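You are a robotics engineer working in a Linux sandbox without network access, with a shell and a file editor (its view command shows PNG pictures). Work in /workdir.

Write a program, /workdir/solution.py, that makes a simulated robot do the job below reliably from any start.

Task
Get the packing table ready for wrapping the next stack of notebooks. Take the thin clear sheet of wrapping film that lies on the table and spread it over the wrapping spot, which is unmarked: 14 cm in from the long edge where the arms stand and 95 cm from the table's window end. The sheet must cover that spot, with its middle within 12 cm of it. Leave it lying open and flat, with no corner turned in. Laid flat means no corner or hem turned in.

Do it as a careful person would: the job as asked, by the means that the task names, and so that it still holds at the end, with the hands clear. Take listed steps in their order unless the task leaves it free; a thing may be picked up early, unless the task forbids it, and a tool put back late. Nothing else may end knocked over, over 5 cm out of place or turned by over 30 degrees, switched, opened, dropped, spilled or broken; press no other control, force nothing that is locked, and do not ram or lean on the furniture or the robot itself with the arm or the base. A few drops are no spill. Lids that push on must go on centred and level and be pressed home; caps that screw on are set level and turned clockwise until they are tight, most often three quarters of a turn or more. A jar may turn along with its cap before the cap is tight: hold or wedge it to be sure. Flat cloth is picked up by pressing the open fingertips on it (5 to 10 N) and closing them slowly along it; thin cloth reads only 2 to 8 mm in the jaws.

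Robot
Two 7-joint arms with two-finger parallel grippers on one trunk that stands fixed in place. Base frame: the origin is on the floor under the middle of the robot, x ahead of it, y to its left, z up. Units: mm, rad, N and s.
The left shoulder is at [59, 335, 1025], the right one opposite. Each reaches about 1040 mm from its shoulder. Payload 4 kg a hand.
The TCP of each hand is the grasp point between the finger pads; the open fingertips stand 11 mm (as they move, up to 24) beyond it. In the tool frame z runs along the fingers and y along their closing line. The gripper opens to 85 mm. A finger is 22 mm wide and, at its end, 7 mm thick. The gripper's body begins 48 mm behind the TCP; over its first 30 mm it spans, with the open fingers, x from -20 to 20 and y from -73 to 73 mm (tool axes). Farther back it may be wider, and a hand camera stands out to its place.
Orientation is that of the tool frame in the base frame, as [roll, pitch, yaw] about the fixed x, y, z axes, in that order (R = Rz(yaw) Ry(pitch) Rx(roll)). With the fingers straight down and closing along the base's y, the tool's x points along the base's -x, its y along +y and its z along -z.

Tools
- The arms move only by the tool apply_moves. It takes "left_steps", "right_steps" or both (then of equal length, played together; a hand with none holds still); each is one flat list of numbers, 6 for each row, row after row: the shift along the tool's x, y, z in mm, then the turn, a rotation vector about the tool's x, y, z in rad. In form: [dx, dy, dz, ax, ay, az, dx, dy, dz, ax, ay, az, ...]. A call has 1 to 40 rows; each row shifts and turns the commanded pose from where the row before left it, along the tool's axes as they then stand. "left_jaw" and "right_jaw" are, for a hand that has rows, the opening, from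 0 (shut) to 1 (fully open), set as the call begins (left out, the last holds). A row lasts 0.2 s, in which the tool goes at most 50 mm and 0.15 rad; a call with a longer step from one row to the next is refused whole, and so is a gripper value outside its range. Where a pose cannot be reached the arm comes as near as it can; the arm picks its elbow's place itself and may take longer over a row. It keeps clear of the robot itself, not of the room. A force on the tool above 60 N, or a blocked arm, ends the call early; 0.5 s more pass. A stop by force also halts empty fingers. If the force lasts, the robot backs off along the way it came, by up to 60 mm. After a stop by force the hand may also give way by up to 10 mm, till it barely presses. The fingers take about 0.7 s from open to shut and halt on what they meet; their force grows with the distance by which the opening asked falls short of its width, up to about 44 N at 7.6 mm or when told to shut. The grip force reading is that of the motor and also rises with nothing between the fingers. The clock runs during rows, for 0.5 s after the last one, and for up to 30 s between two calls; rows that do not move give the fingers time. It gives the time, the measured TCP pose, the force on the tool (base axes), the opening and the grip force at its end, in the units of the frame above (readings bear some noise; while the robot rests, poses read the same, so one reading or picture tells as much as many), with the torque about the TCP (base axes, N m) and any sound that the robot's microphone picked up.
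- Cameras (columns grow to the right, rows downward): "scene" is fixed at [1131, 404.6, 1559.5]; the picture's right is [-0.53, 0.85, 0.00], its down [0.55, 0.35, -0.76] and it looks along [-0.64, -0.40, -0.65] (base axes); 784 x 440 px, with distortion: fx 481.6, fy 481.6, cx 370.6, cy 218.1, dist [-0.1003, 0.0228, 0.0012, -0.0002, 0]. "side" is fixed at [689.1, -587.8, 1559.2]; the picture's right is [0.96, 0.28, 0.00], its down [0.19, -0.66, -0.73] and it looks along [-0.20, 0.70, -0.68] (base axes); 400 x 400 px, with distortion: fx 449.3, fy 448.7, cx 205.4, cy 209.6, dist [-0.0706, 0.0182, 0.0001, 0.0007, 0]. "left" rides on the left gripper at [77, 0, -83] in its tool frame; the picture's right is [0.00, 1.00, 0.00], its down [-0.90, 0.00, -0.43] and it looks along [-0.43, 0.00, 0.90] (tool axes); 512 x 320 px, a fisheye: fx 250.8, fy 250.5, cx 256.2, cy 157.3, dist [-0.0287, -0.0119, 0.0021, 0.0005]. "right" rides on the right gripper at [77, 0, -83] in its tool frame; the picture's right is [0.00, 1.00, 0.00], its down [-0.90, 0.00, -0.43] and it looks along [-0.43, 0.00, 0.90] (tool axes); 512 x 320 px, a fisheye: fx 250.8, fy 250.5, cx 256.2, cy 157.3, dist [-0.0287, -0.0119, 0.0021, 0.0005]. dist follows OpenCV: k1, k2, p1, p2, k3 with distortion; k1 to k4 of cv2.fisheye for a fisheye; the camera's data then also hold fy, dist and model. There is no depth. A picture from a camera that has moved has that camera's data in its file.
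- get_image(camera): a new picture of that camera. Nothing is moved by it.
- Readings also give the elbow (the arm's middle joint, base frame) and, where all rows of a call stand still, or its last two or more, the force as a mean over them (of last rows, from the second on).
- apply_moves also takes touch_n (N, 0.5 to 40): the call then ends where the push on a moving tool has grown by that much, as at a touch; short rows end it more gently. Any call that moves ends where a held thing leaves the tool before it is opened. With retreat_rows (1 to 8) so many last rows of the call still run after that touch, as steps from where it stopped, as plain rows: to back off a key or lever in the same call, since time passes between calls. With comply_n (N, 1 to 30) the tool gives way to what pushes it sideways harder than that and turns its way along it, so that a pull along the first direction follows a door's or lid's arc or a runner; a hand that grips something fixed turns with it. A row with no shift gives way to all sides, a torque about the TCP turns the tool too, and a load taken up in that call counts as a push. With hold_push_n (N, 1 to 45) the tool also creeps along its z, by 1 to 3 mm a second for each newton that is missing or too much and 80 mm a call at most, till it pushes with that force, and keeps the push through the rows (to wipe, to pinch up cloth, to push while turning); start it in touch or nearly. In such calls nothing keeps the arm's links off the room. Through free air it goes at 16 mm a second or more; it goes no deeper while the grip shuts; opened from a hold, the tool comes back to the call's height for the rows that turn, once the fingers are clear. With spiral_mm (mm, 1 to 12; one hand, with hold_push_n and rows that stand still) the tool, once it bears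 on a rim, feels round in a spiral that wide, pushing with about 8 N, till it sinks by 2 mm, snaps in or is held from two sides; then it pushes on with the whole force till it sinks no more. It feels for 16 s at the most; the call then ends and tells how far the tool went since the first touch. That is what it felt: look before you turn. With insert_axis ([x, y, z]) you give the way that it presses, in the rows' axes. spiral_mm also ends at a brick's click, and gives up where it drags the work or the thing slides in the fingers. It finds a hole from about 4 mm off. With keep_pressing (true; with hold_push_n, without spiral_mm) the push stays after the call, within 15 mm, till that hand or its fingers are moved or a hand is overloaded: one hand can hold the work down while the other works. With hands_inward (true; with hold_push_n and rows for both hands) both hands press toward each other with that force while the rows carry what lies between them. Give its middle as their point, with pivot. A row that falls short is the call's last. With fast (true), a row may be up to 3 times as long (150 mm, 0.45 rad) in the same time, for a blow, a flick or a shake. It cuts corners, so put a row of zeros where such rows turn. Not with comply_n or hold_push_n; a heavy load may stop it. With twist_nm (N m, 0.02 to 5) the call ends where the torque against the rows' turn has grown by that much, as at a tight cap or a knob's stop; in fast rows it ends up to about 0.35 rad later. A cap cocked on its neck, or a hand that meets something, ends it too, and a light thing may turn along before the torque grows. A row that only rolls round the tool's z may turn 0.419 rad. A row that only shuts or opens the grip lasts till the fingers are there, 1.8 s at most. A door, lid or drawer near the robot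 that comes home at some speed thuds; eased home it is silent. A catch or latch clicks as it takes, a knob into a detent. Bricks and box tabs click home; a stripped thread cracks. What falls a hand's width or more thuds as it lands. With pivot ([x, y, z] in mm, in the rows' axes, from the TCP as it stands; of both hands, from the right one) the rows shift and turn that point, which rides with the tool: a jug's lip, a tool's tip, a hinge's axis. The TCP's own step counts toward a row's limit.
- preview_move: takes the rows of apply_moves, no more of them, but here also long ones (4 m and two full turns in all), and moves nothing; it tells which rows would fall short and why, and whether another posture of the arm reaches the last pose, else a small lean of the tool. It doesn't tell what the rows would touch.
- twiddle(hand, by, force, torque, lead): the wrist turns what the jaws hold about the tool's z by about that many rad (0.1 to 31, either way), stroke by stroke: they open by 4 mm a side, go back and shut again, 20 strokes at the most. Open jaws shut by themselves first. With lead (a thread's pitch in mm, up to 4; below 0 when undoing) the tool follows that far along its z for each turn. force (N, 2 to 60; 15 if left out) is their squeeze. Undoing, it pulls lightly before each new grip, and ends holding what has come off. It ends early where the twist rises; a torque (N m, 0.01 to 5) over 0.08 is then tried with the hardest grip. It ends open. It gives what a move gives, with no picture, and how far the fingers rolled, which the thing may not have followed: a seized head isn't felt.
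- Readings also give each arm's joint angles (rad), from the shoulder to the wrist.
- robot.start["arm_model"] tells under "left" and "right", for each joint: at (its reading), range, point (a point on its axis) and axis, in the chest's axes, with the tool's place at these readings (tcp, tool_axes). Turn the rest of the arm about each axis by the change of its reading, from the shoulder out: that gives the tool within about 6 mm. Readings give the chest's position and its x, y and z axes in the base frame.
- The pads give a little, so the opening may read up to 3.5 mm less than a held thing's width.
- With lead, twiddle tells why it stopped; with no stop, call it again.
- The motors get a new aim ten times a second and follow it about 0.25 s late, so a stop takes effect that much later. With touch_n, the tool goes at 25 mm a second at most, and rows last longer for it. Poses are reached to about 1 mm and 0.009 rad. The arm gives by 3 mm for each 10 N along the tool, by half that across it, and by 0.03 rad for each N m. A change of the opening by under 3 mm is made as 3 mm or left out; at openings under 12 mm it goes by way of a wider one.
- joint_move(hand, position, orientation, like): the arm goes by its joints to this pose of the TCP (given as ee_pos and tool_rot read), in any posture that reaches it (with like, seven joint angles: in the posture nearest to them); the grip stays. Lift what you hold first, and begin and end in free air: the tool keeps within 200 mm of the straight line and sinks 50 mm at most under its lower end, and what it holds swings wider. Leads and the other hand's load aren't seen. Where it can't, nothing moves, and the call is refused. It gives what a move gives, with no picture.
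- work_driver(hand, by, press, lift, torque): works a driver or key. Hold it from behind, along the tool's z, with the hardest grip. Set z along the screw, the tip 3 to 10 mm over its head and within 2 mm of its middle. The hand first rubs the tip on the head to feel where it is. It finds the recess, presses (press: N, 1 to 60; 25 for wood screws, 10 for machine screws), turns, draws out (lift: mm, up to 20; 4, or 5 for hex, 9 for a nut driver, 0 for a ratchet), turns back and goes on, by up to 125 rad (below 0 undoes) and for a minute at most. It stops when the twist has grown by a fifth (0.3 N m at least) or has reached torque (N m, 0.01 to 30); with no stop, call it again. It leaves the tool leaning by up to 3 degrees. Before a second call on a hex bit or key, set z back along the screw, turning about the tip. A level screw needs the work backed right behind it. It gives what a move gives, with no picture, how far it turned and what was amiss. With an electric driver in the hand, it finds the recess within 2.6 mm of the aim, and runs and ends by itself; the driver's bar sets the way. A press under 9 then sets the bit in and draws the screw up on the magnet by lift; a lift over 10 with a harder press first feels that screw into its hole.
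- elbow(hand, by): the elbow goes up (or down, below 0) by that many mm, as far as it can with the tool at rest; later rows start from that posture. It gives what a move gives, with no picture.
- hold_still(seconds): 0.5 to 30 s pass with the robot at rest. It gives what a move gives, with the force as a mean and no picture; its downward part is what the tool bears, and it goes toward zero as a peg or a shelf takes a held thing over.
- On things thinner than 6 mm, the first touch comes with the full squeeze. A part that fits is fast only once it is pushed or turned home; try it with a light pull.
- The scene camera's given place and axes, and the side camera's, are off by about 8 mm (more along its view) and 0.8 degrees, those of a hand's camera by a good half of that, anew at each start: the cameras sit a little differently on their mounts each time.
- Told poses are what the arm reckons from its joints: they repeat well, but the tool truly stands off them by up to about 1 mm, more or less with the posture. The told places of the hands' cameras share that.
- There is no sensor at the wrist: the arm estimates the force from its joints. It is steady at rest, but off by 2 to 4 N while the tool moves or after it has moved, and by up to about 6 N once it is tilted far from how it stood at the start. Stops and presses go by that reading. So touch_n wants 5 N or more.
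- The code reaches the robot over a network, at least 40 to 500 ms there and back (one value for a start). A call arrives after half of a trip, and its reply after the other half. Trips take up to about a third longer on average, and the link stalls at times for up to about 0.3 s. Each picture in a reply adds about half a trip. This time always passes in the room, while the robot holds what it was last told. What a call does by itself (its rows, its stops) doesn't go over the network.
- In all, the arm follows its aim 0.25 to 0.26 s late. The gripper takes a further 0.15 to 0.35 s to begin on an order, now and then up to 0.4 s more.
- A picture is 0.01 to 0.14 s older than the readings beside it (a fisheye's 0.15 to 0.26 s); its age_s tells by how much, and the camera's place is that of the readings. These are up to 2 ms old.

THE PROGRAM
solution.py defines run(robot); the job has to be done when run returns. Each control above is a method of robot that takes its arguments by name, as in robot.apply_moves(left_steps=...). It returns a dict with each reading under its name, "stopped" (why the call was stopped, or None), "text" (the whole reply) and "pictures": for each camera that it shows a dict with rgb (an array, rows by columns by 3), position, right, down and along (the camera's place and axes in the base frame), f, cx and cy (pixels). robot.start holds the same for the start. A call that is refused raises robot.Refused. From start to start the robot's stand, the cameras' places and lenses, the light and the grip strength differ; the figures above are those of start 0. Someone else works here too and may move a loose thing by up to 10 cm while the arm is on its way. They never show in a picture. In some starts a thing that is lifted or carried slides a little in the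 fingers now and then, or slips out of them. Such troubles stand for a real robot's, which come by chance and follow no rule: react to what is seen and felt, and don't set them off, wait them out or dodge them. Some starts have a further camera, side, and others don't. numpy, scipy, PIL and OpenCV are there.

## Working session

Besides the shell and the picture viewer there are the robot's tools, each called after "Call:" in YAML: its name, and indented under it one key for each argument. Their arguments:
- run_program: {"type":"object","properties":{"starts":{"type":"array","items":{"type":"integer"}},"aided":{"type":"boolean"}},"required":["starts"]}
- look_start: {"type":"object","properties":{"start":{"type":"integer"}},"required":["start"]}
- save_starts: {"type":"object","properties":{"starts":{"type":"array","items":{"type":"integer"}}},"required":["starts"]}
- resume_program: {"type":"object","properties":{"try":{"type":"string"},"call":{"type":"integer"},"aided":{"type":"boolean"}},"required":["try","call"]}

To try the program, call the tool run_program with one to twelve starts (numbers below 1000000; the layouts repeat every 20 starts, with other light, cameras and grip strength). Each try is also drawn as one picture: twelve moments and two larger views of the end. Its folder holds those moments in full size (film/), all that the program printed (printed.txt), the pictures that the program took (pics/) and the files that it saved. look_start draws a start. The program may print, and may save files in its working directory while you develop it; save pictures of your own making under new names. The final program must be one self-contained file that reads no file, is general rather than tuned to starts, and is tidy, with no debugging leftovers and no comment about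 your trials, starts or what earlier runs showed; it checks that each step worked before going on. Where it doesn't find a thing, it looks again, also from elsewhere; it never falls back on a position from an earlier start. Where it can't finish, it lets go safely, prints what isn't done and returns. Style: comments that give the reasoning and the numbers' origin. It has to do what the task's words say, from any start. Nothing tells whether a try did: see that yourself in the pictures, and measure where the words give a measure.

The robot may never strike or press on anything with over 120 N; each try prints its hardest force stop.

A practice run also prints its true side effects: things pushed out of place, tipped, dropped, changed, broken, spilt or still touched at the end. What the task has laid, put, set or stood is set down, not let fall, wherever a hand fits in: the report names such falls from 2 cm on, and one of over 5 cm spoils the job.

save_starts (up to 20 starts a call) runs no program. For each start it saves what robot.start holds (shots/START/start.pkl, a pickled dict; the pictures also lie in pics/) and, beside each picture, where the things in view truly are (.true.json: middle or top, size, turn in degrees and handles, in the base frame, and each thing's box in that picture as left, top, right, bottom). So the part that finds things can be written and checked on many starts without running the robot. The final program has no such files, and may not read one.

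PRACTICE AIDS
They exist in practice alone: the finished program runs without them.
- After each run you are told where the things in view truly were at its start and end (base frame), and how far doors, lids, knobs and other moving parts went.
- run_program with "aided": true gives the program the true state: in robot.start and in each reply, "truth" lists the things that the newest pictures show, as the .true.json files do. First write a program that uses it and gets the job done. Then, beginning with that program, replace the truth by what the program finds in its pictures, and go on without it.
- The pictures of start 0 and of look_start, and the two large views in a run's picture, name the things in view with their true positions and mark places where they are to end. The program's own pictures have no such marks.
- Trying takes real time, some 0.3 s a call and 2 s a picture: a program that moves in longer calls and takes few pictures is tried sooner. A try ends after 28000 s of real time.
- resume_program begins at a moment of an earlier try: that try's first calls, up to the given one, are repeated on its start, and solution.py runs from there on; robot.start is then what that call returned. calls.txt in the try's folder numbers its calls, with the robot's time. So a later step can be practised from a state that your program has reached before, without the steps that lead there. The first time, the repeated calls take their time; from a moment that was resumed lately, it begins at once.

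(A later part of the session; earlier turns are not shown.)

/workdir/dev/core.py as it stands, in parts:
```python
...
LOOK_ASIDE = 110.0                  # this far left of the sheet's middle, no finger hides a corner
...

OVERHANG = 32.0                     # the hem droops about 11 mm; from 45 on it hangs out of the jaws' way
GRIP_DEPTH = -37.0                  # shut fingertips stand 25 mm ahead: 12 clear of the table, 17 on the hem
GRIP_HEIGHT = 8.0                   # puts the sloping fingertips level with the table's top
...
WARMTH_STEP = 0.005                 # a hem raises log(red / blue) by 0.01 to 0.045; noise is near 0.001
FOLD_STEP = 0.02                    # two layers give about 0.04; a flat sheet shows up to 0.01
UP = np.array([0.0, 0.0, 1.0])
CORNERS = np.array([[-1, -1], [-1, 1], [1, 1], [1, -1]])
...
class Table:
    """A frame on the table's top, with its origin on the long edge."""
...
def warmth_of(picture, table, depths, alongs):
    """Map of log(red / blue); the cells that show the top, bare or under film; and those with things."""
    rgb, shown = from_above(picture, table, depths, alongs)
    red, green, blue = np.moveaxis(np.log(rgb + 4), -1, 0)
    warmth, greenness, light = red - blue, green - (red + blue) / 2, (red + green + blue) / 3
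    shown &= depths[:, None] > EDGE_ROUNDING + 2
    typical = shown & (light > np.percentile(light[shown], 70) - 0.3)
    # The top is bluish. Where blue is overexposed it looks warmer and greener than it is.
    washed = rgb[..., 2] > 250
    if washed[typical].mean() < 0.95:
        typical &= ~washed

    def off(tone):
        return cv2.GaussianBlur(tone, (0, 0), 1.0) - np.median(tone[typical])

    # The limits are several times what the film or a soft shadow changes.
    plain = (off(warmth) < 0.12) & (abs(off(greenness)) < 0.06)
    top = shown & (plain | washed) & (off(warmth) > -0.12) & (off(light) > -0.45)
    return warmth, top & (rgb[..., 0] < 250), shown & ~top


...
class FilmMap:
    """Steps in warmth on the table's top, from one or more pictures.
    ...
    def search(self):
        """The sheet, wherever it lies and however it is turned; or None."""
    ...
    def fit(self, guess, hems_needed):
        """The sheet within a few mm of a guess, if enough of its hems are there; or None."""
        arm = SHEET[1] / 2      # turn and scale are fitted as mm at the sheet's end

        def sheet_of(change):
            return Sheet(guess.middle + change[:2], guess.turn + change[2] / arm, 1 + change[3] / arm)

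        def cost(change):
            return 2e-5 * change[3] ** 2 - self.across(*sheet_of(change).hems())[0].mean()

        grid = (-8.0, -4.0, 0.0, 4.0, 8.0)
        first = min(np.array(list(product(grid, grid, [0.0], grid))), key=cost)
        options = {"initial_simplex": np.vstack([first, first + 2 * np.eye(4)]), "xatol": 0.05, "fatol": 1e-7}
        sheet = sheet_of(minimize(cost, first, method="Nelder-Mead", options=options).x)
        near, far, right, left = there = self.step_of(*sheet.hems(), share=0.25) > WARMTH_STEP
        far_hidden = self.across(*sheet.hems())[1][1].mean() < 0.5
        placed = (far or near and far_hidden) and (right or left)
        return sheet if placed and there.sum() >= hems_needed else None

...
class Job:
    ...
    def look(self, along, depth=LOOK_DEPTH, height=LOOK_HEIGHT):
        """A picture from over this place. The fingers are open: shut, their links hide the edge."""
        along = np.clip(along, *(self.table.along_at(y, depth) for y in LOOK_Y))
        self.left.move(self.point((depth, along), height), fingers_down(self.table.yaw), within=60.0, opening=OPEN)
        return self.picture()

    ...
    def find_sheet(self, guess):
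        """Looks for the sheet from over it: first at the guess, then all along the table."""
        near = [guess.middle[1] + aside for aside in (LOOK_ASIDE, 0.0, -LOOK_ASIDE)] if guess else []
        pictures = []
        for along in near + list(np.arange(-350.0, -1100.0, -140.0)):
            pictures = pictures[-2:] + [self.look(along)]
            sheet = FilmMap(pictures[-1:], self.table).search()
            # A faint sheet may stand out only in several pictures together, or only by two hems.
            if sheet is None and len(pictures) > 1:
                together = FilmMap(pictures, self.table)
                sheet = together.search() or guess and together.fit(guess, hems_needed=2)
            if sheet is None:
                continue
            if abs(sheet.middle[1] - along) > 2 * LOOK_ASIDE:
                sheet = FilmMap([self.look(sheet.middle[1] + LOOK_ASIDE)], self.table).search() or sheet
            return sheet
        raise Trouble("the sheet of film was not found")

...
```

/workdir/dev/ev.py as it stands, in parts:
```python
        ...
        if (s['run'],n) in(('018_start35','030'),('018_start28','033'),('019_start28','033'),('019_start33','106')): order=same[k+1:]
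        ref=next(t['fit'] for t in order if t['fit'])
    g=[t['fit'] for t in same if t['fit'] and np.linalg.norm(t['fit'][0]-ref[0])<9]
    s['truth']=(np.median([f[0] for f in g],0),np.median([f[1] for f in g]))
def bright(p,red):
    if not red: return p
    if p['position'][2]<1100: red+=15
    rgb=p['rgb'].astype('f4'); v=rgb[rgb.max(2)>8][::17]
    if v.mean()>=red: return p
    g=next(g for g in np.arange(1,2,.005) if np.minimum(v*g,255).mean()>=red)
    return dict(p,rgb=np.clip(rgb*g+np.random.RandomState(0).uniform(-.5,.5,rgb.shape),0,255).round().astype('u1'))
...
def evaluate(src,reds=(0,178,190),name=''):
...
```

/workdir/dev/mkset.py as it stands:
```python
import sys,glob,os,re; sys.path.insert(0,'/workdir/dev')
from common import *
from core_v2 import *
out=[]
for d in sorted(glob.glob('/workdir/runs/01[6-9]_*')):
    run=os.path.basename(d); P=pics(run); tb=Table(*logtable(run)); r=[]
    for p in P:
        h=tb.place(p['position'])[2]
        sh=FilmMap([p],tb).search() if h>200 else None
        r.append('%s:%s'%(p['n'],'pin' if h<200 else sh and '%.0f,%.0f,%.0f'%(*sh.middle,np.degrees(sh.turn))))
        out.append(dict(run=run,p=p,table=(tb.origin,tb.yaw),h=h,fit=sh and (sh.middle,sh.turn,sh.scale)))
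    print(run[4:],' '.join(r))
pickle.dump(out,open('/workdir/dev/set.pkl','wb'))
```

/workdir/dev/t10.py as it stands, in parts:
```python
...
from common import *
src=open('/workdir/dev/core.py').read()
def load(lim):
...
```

View /workdir/dev/a.png

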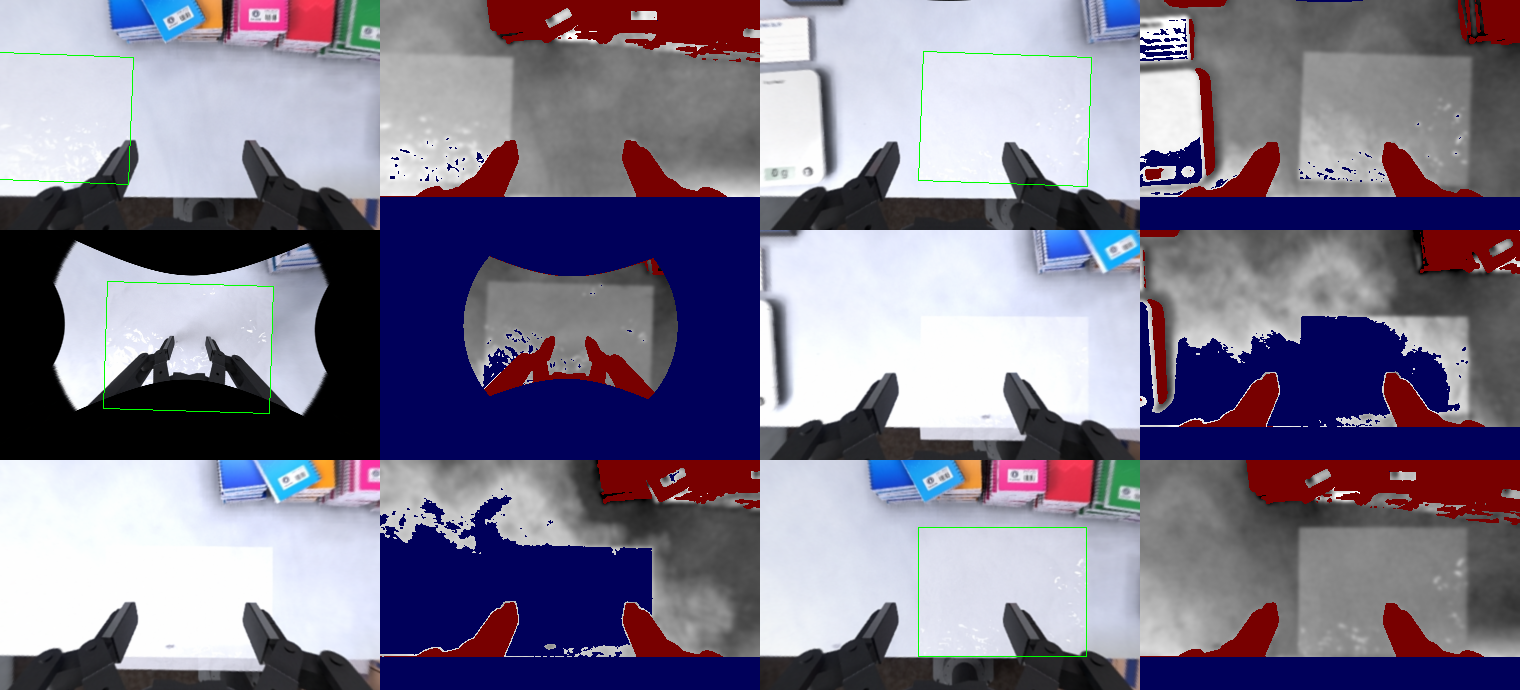

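```bash
cd /workdir && sed -i "s#01\[6-9\]_\*')):#01[6-9]_*')+glob.glob('/workdir/runs/020_*')):#; s#from core_v2 import#from core import#" dev/mkset.py && python dev/mkset.py | tail -7 && python - <<'E'
s=open('/workdir/dev/ev.py').read()
s=s.replace("""        ref=next(t['fit'] for t in order if t['fit'])
""","""        if s['run']=='020_start14' and n in('028','030'): s['truth']=(np.array([97.,-652.]),0.0); continue
        ref=next(t['fit'] for t in order if t['fit'])
""").replace("for g in np.arange(1,2,.005) if np.minimum(v*g,255).mean()>=red)","for g in np.arange(1,2,.005) if np.minimum(v*g,255).mean()>=red or g>1.99)")
open('/workdir/dev/ev.py','w').write(s)
E
cat > dev/v7.py <<'E'
import sys; sys.path.insert(0,'/workdir/dev')
from ev import *
s=open('/workdir/dev/core.py').read()
a="return warmth, top & (rgb[..., 0] < 250), shown & ~top"; assert a in s
evaluate(s,reds=(0,190),name='masked')
evaluate(s.replace(a,"return warmth, top, shown & ~top"),name='kept')
E
time python dev/v7.py
```

```text
start33 006:None 008:164,-566,-2 011:None 013:None 016:163,-566,-2 022:pin 028:95,-651,-0 057:108,-859,-7 059:109,-859,-7 065:pin 068:109,-861,-8 078:None 081:98,-858,-0 101:137,-948,-0 106:pin 109:137,-949,-0 111:137,-949,-0
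start12 006:163,-557,-2 008:163,-556,-2 011:None 013:None 016:163,-557,-2 021:pin 027:95,-657,0 049:138,-950,1 051:137,-950,1
start14 006:162,-556,-2 008:None 011:None 013:163,-556,-2 016:161,-557,-2 021:pin 028:None 030:None 052:135,-946,-0 054:134,-947,-0
start17 006:162,-557,-2 008:163,-556,-2 011:163,-556,-2 013:None 016:162,-558,-2 018:163,-555,-2 024:pin 030:98,-669,-4 035:pin 041:94,-671,-1 062:140,-950,-1 064:140,-949,-1
start19 006:165,-557,-2 008:164,-560,-2 010:164,-564,-2 013:164,-554,-2 015:163,-559,-2 021:pin 027:94,-664,-0 048:140,-947,1 050:139,-947,1
start31 006:163,-562,-2 008:164,-563,-2 011:165,-562,-2 013:160,-563,-2 016:163,-564,-2 021:pin 027:95,-643,2 049:140,-945,4 054:pin 059:140,-949,0 061:140,-950,0
start33 006:None 008:163,-563,-2 011:None 013:None 016:None 019:163,-562,-2 024:pin 030:97,-653,-0 052:142,-946,1 054:142,-946,1
masked red 0 | all n224 none 29 wrong 0 rms 0.9 | direct n119 none 3 wrong 0 rms 0.8 | neg 0 | pin ok 28/34 fooled 0 | fold med 5 max 15
     wrong: []
masked red 190 | all n224 none 134 wrong 0 rms 1.1 | direct n119 none 50 wrong 0 rms 1.2 | neg 0 | pin ok 24/34 fooled 6 | fold med 9 max 17
     wrong: []
kept red 0 | all n224 none 24 wrong 0 rms 0.9 | direct n119 none 2 wrong 0 rms 0.7 | neg 0 | pin ok 29/34 fooled 1 | fold med 5 max 15
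     wrong: []
kept red 178 | all n224 none 66 wrong 1 rms 1.1 | direct n119 none 5 wrong 0 rms 0.9 | neg 0 | pin ok 27/34 fooled 2 | fold med 9 max 27
     wrong: [('100', '011', [2, 171])]
kept red 190 | all n224 none 107 wrong 7 rms 0.7 | direct n119 none 30 wrong 4 rms 0.7 | neg 0 | pin ok 24/34 fooled 6 | fold med 10 max 23
     wrong: [('106', '008', [-10, 492]), ('106', '015', [31, 452]), ('106', '026', [100, 535]), ('107', '013', [-2, -325]), ('107', '048', [-38, -44]), ('24', '008', [-5, 488]), ('12', '013', [132, 51])]
real	4m6.747s
user	7m25.863s
sys	0m11.983s
```

```bash
cd /workdir && cat runs/020_start14/calls.txt | sed -n 15,24p; cat dev/core.py > solution.py && cat >> solution.py <<'E'

def run(robot):
    job = Job(robot); job.table = Table(np.array([538.3, 911., 892.9]), np.radians(-2.19)); job.felt_height = 7.4
    for depth, height in ((135, 200), (200, 200), (200, 150), (150, 130)):
        for aside in (110, 60, 0, -50):
            p = job.look(-651 + aside, depth, height); s = FilmMap([p], job.table).search()
            print(depth, height, aside, 'R50', np.median(p['rgb'][60:190, 150:360, 0]), 'mean %.0f' % p['rgb'][p['rgb'].max(2) > 8].mean(), s and s.middle.round())
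E
```

```text
15 37.0 s apply_moves
16 37.2 s get_image
17 38.6 s apply_moves
18 41.5 s apply_moves
19 43.9 s apply_moves
20 45.6 s apply_moves
21 45.8 s get_image
22 47.5 s apply_moves
23 47.7 s get_image
24 51.0 s apply_moves
```

Call:
resume_program:
  try: "020_start14"
  call: 21

```text
start 14: the program ran to its end; ended at 78 s after 32 calls; force stops 0; side effects: none; picture: runs/021_start14/film.png
truly, at the start (base frame, mm): wrapping film sheet middle [681.0, 353.0, 900.0], its own corners [[566.0, 529.0, 900.0], [541.0, 196.0, 900.0], [796.0, 177.0, 900.0], [821.0, 510.0, 900.0]], 100% lying open; wrapping spot top [642.0, -40.0, 900.0], turned -92.0 degrees; notebook cover middle [628.0, -372.0, 995.0], turned to -0.0 degrees (shut 0.0, open 185.0); spiral notebook middle [626.0, -372.0, 991.0], turned 177.0 degrees; notebook cover middle [628.0, -371.0, 979.0], turned to -0.0 degrees (shut 0.0, open 185.0); spiral notebook middle [626.0, -371.0, 975.0], turned 177.0 degrees; notebook cover middle [634.0, -373.0, 987.0], turned to -0.0 degrees (shut 0.0, open 185.0); spiral notebook middle [636.0, -373.0, 983.0], turned 178.0 degrees; notebook cover middle [630.0, -371.0, 971.0], turned to -0.0 degrees (shut 0.0, open 185.0); notebook cover middle [627.0, -370.0, 963.0], turned to -0.0 degrees (shut 0.0, open 185.0); notebook cover middle [633.0, -352.0, 947.0], turned to -0.0 degrees (shut 0.0, open 185.0); spiral notebook middle [626.0, -370.0, 959.0], turned 177.0 degrees; spiral notebook middle [632.0, -371.0, 967.0], turned 177.0 degrees; spiral notebook middle [633.0, -353.0, 943.0], turned 83.0 degrees; notebook cover middle [631.0, -370.0, 955.0], turned to -0.0 degrees (shut 0.0, open 185.0); spiral notebook middle [633.0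, -353.0, 935.0], turned 82.0 degrees
truly, at the end (base frame, mm): wrapping film sheet middle [613.0, 262.0, 899.0], its own corners [[495.0, 434.0, 890.0], [480.0, 101.0, 888.0], [733.0, 89.0, 900.0], [749.0, 423.0, 900.0]], 100% lying open; wrapping spot top [642.0, -40.0, 900.0], turned -92.0 degrees; notebook cover middle [870.0, 97.0, 955.0], turned to -0.0 degrees (shut 0.0, open 185.0); notebook cover middle [891.0, 162.0, 947.0], turned to -0.0 degrees (shut 0.0, open 185.0); spiral notebook middle [891.0, 163.0, 943.0], turned -86.0 degrees; spiral notebook middle [871.0, 95.0, 951.0], turned -64.0 degrees; notebook cover middle [889.0, 157.0, 939.0], turned to -0.0 degrees (shut 0.0, open 185.0); spiral notebook middle [889.0, 155.0, 935.0], turned -85.0 degrees; notebook cover middle [889.0, 158.0, 931.0], turned to -0.0 degrees (shut 0.0, open 185.0); spiral notebook middle [889.0, 160.0, 927.0], turned -87.0 degrees; notebook cover middle [887.0, 156.0, 923.0], turned to -0.0 degrees (shut 0.0, open 185.0); spiral notebook middle [887.0, 154.0, 919.0], turned -88.0 degrees; notebook cover middle [885.0, 145.0, 915.0], turned to -0.0 degrees (shut 0.0, open 185.0); spiral notebook middle [885.0, 147.0, 911.0], turned -88.0 degrees; notebook cover middle [886.0, 152.0, 907.0], turned to -0.0 degrees (shut 0.0, open 185.0); spiral notebook middle [886.0, 150.0, 903.0], turned -86.0 degrees
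truly, parts that move: notebook cover turns from 0 (shut) to 185 (open) degrees: -0 at the start, -0 to -0 on the way, -0 at the end; notebook cover turns from 0 (shut) to 185 (open) degrees: -0 at the start, -0 to -0 on the way, -0 at the end; notebook cover turns from 0 (shut) to 185 (open) degrees: -0 at the start, -0 to -0 on the way, -0 at the end; notebook cover turns from 0 (shut) to 185 (open) degrees: -0 at the start, -0 to -0 on the way, -0 at the end; notebook cover turns from 0 (shut) to 185 (open) degrees: -0 at the start, -0 to -0 on the way, -0 at the end; notebook cover turns from 0 (shut) to 185 (open) degrees: -0 at the start, -0 to -0 on the way, -0 at the end; notebook cover turns from 0 (shut) to 185 (open) degrees: -0 at the start, -0 to -0 on the way, -0 at the end; notebook cover turns from 0 (shut) to 185 (open) degrees: -0 at the start, -0 to -0 on the way, -0 at the end
135 200 110 R50 227.0 mean 184 [  97. -650.]
135 200 60 R50 212.0 mean 171 [  98. -650.]
135 200 0 R50 221.0 mean 179 [  98. -650.]
135 200 -50 R50 227.0 mean 183 [ 100. -651.]
200 200 110 R50 233.0 mean 196 None
200 200 60 R50 221.0 mean 188 [  98. -650.]
200 200 0 R50 223.0 mean 190 None
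200 200 -50 R50 202.0 mean 176 [  99. -648.]
200 150 110 R50 213.0 mean 187 [  96. -648.]
200 150 60 R50 194.0 mean 170 None
200 150 0 R50 203.0 mean 177 None
200 150 -50 R50 224.0 mean 197 None
150 130 110 R50 209.0 mean 182 [  96. -648.]
150 130 60 R50 225.0 mean 193 [  97. -650.]
150 130 0 R50 229.0 mean 197 [  98. -649.]
150 130 -50 R50 226.0 mean 195 [  99. -650.]
```

```bash
cd /workdir && python - <<'E'
s=open('dev/core.py').read()
def rep(a,b):
    global s
    assert s.count(a)==1,a
    s=s.replace(a,b)
rep("""        near = [guess.middle[1] + aside for aside in (LOOK_ASIDE, 0.0, -LOOK_ASIDE)] if guess else []
""","""        # Glints and exposure change from view to view, so several are tried near the guess.
        near = [guess.middle[1] + LOOK_ASIDE * share for share in (1, 0, -1, -0.5, 0.5)] if guess else []
""")
rep("""OVERHANG = 32.0                     # the hem droops about 11 mm; from 45 on it hangs out of the jaws' way
""","""OVERHANG = 32.0                     # droops 11 mm; at 45 it hangs out of the jaws' way, at 60 the sheet slides off
""")
rep("a flat sheet shows up to 0.01\n","a flat sheet shows up to 0.015\n")
rep("""    return warmth, top & (rgb[..., 0] < 250), shown & ~top
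""","""    # Where red is overexposed too, no colour is left to tell the film by.
    return warmth, top & (rgb[..., 0] < 250), shown & ~top
""")
rep("""        far_hidden = self""","""        # The far hem fixes the depth; the near one, being less sure, only stands in for it.
        far_hidden = self""")
open('dev/core.py','w').write(s)
E
cp dev/core.py solution.py; python -m pyflakes solution.py 2>&1 | head; awk 'length>120' solution.py; grep -nE 'open\(|pickle|truth|_L\(|start [0-9]|trial' solution.py; sed -n 196,325p solution.py; python -c "import solution"
```

```text
python3.13: No module named pyflakes
475:    def lies_open(self, sheet):
570:                if not self.lies_open(sheet):
    return alongs[share.argmax() + 4] if share.max() > 0.75 else None


def warmth_of(picture, table, depths, alongs):
    """Map of log(red / blue); the cells that show the top, bare or under film; and those with things."""
    rgb, shown = from_above(picture, table, depths, alongs)
    red, green, blue = np.moveaxis(np.log(rgb + 4), -1, 0)
    warmth, greenness, light = red - blue, green - (red + blue) / 2, (red + green + blue) / 3
    shown &= depths[:, None] > EDGE_ROUNDING + 2
    typical = shown & (light > np.percentile(light[shown], 70) - 0.3)
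    # The top is bluish. Where blue is overexposed it looks warmer and greener than it is.
    washed = rgb[..., 2] > 250
    if washed[typical].mean() < 0.95:
        typical &= ~washed

    def off(tone):
        return cv2.GaussianBlur(tone, (0, 0), 1.0) - np.median(tone[typical])

    # The limits are several times what the film or a soft shadow changes.
    plain = (off(warmth) < 0.12) & (abs(off(greenness)) < 0.06)
    top = shown & (plain | washed) & (off(warmth) > -0.12) & (off(light) > -0.45)
    # Where red is overexposed too, no colour is left to tell the film by.
    return warmth, top & (rgb[..., 0] < 250), shown & ~top


def aim_in(picture, table):
    """Where the sheet's middle should go: the spot, or left of it if a thing stands too near."""
    depths, alongs = np.arange(60.0, 240.0, CELL), SPOT[1] + np.arange(-240.0, 200.0, CELL)
    things = ndimage.binary_opening(warmth_of(picture, table, depths, alongs)[2], iterations=2).any(0)
    things &= alongs < table.place(picture["position"])[1] - 250    # nearer than that are the fingers
    wanted = alongs[things].max(initial=-np.inf) + SHEET[1] / 2 + 15
    return np.array([SPOT[0], np.clip(wanted, SPOT[1], SPOT[1] + SPOT_TOLERANCE - 25)])


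# ---------------------------------------------------------------- seeing the film

def slope_of(tone, good, blur):
    """The gradient of a map, smoothed over its good cells alone."""
    total, cover = (cv2.GaussianBlur(np.where(good, part, 0.0), (0, 0), blur) for part in (tone, 1.0))
    return np.array(np.gradient(total / np.maximum(cover, 1e-3)))


class FilmMap:
    """Steps in warmth on the table's top, from one or more pictures.

    The film is clear, and in brightness it is lost among shadows and glints. But its haze takes a
    little blue out of the top, so that it shows as a slightly warmer rectangle with sharp hems.
    """

    def __init__(self, pictures, table):
        along = np.mean([table.place(picture["position"])[1] for picture in pictures])
        depths, alongs = np.arange(-260.0, 580.0, CELL), along + np.arange(-420.0, 420.0, CELL)
        self.corner = np.array([depths[0], alongs[0]])
        steps, count = 0.0, 0
        fine, coarse = 1.5, 5.0     # blurs in cells: about a hem's width in a picture, and well over it
        for picture in pictures:
            warmth, top, _ = warmth_of(picture, table, depths, alongs)
            good = ndimage.binary_erosion(top, iterations=2)
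            # The soft slopes of shadows cancel, and a sharp step is scaled to read as its height.
            step = slope_of(warmth, good, fine) - slope_of(warmth, good, coarse)
            step *= np.sqrt(2 * np.pi) / (1 / fine - 1 / coarse)
            known = ndimage.binary_erosion(cv2.GaussianBlur(good.astype(np.float32), (0, 0), fine) > 0.5)
            # Steps well over any hem's height belong to glints, or to white things like the scale.
            known &= ~ndimage.binary_dilation(known & (np.hypot(*step) > 0.07), iterations=3)
            steps, count = steps + step * known, count + known
        self.steps, self.known = (steps / np.maximum(count, 1)).astype(np.float32), count > 0

    def across(self, lines, normals):
        """The step along the normal at each point of some lines, and whether that point is in view."""
        cells = np.moveaxis((lines - self.corner) / CELL, -1, 0)
        rise = sum(ndimage.map_coordinates(self.steps[k], cells, order=1) * normals[:, k, None] for k in (0, 1))
        return rise, ndimage.map_coordinates(self.known, cells, order=0)

    def step_of(self, lines, normals, share):
        """The median step across each line; 0 for one with less than that share of it in view."""
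        return np.array([np.median(rise[seen]) if seen.mean() > share else 0.0
                         for rise, seen in zip(*self.across(lines, normals))])

    def search(self):
        """The sheet, wherever it lies and however it is turned; or None."""
        size = self.known.shape[0]
        centre = np.full(2, (size - 1) / 2)
        across, lengthwise = np.round(SHEET / CELL / 2).astype(int)
        best, best_score = None, -np.inf
        for turn in np.radians(np.arange(-90.0, 90.0, 1.5)):
            spin = turned(turn)
            warp = np.column_stack([spin, centre - spin @ centre])[::-1][:, [1, 0, 2]]
            first, second = (cv2.warpAffine(self.steps[0] * axis[0] + self.steps[1] * axis[1], warp, (size, size),
                                            flags=cv2.INTER_LINEAR | cv2.WARP_INVERSE_MAP)
                             for axis in spin.T.astype(np.float32))
            # Each hem's vote levels off, so that one strong line cannot beat three or four faint ones.
            first = np.tanh(cv2.blur(first, (2 * lengthwise, 3)) / (2 * WARMTH_STEP))
            second = np.tanh(cv2.blur(second, (3, 2 * across)) / (2 * WARMTH_STEP))
            # The near hem counts half: an overhanging sheet bows up at the edge, and that looks alike.
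            score = (np.roll(first, across, 0) / 2 - np.roll(first, -across, 0)
                     + np.roll(second, lengthwise, 1) - np.roll(second, -lengthwise, 1))
            if score.max() > best_score:
                cell = np.unravel_index(score.argmax(), score.shape)
                best, best_score = Sheet(self.corner + CELL * (centre + spin @ (cell - centre)), turn), score.max()
        return self.fit(best, hems_needed=3)

    def fit(self, guess, hems_needed):
        """The sheet within a few mm of a guess, if enough of its hems are there; or None."""
        arm = SHEET[1] / 2      # turn and scale are fitted as mm at the sheet's end

        def sheet_of(change):
            return Sheet(guess.middle + change[:2], guess.turn + change[2] / arm, 1 + change[3] / arm)

        def cost(change):
            return 2e-5 * change[3] ** 2 - self.across(*sheet_of(change).hems())[0].mean()

        grid = (-8.0, -4.0, 0.0, 4.0, 8.0)
        first = min(np.array(list(product(grid, grid, [0.0], grid))), key=cost)
        options = {"initial_simplex": np.vstack([first, first + 2 * np.eye(4)]), "xatol": 0.05, "fatol": 1e-7}
        sheet = sheet_of(minimize(cost, first, method="Nelder-Mead", options=options).x)
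        near, far, right, left = there = self.step_of(*sheet.hems(), share=0.25) > WARMTH_STEP
        # The far hem fixes the depth; the near one, being less sure, only stands in for it.
        far_hidden = self.across(*sheet.hems())[1][1].mean() < 0.5
        placed = (far or near and far_hidden) and (right or left)
        return sheet if placed and there.sum() >= hems_needed else None

    def fold(self, sheet):
        """The highest step across a corner. One that is turned in is bare, with two layers behind it."""
        lines, normals = [], []
        for side, a, b in product(CORNERS, *[np.arange(30.0, 130.0, 6.0)] * 2):
            lines.append(sheet.at(side * (SHEET / 2 - np.linspace([a, 0], [0, b], 30))))
            normals.append(turned(sheet.turn) @ (-side * [b, a]) / np.hypot(a, b))
        return self.step_of(np.array(lines), np.array(normals), share=0.6).max()
```

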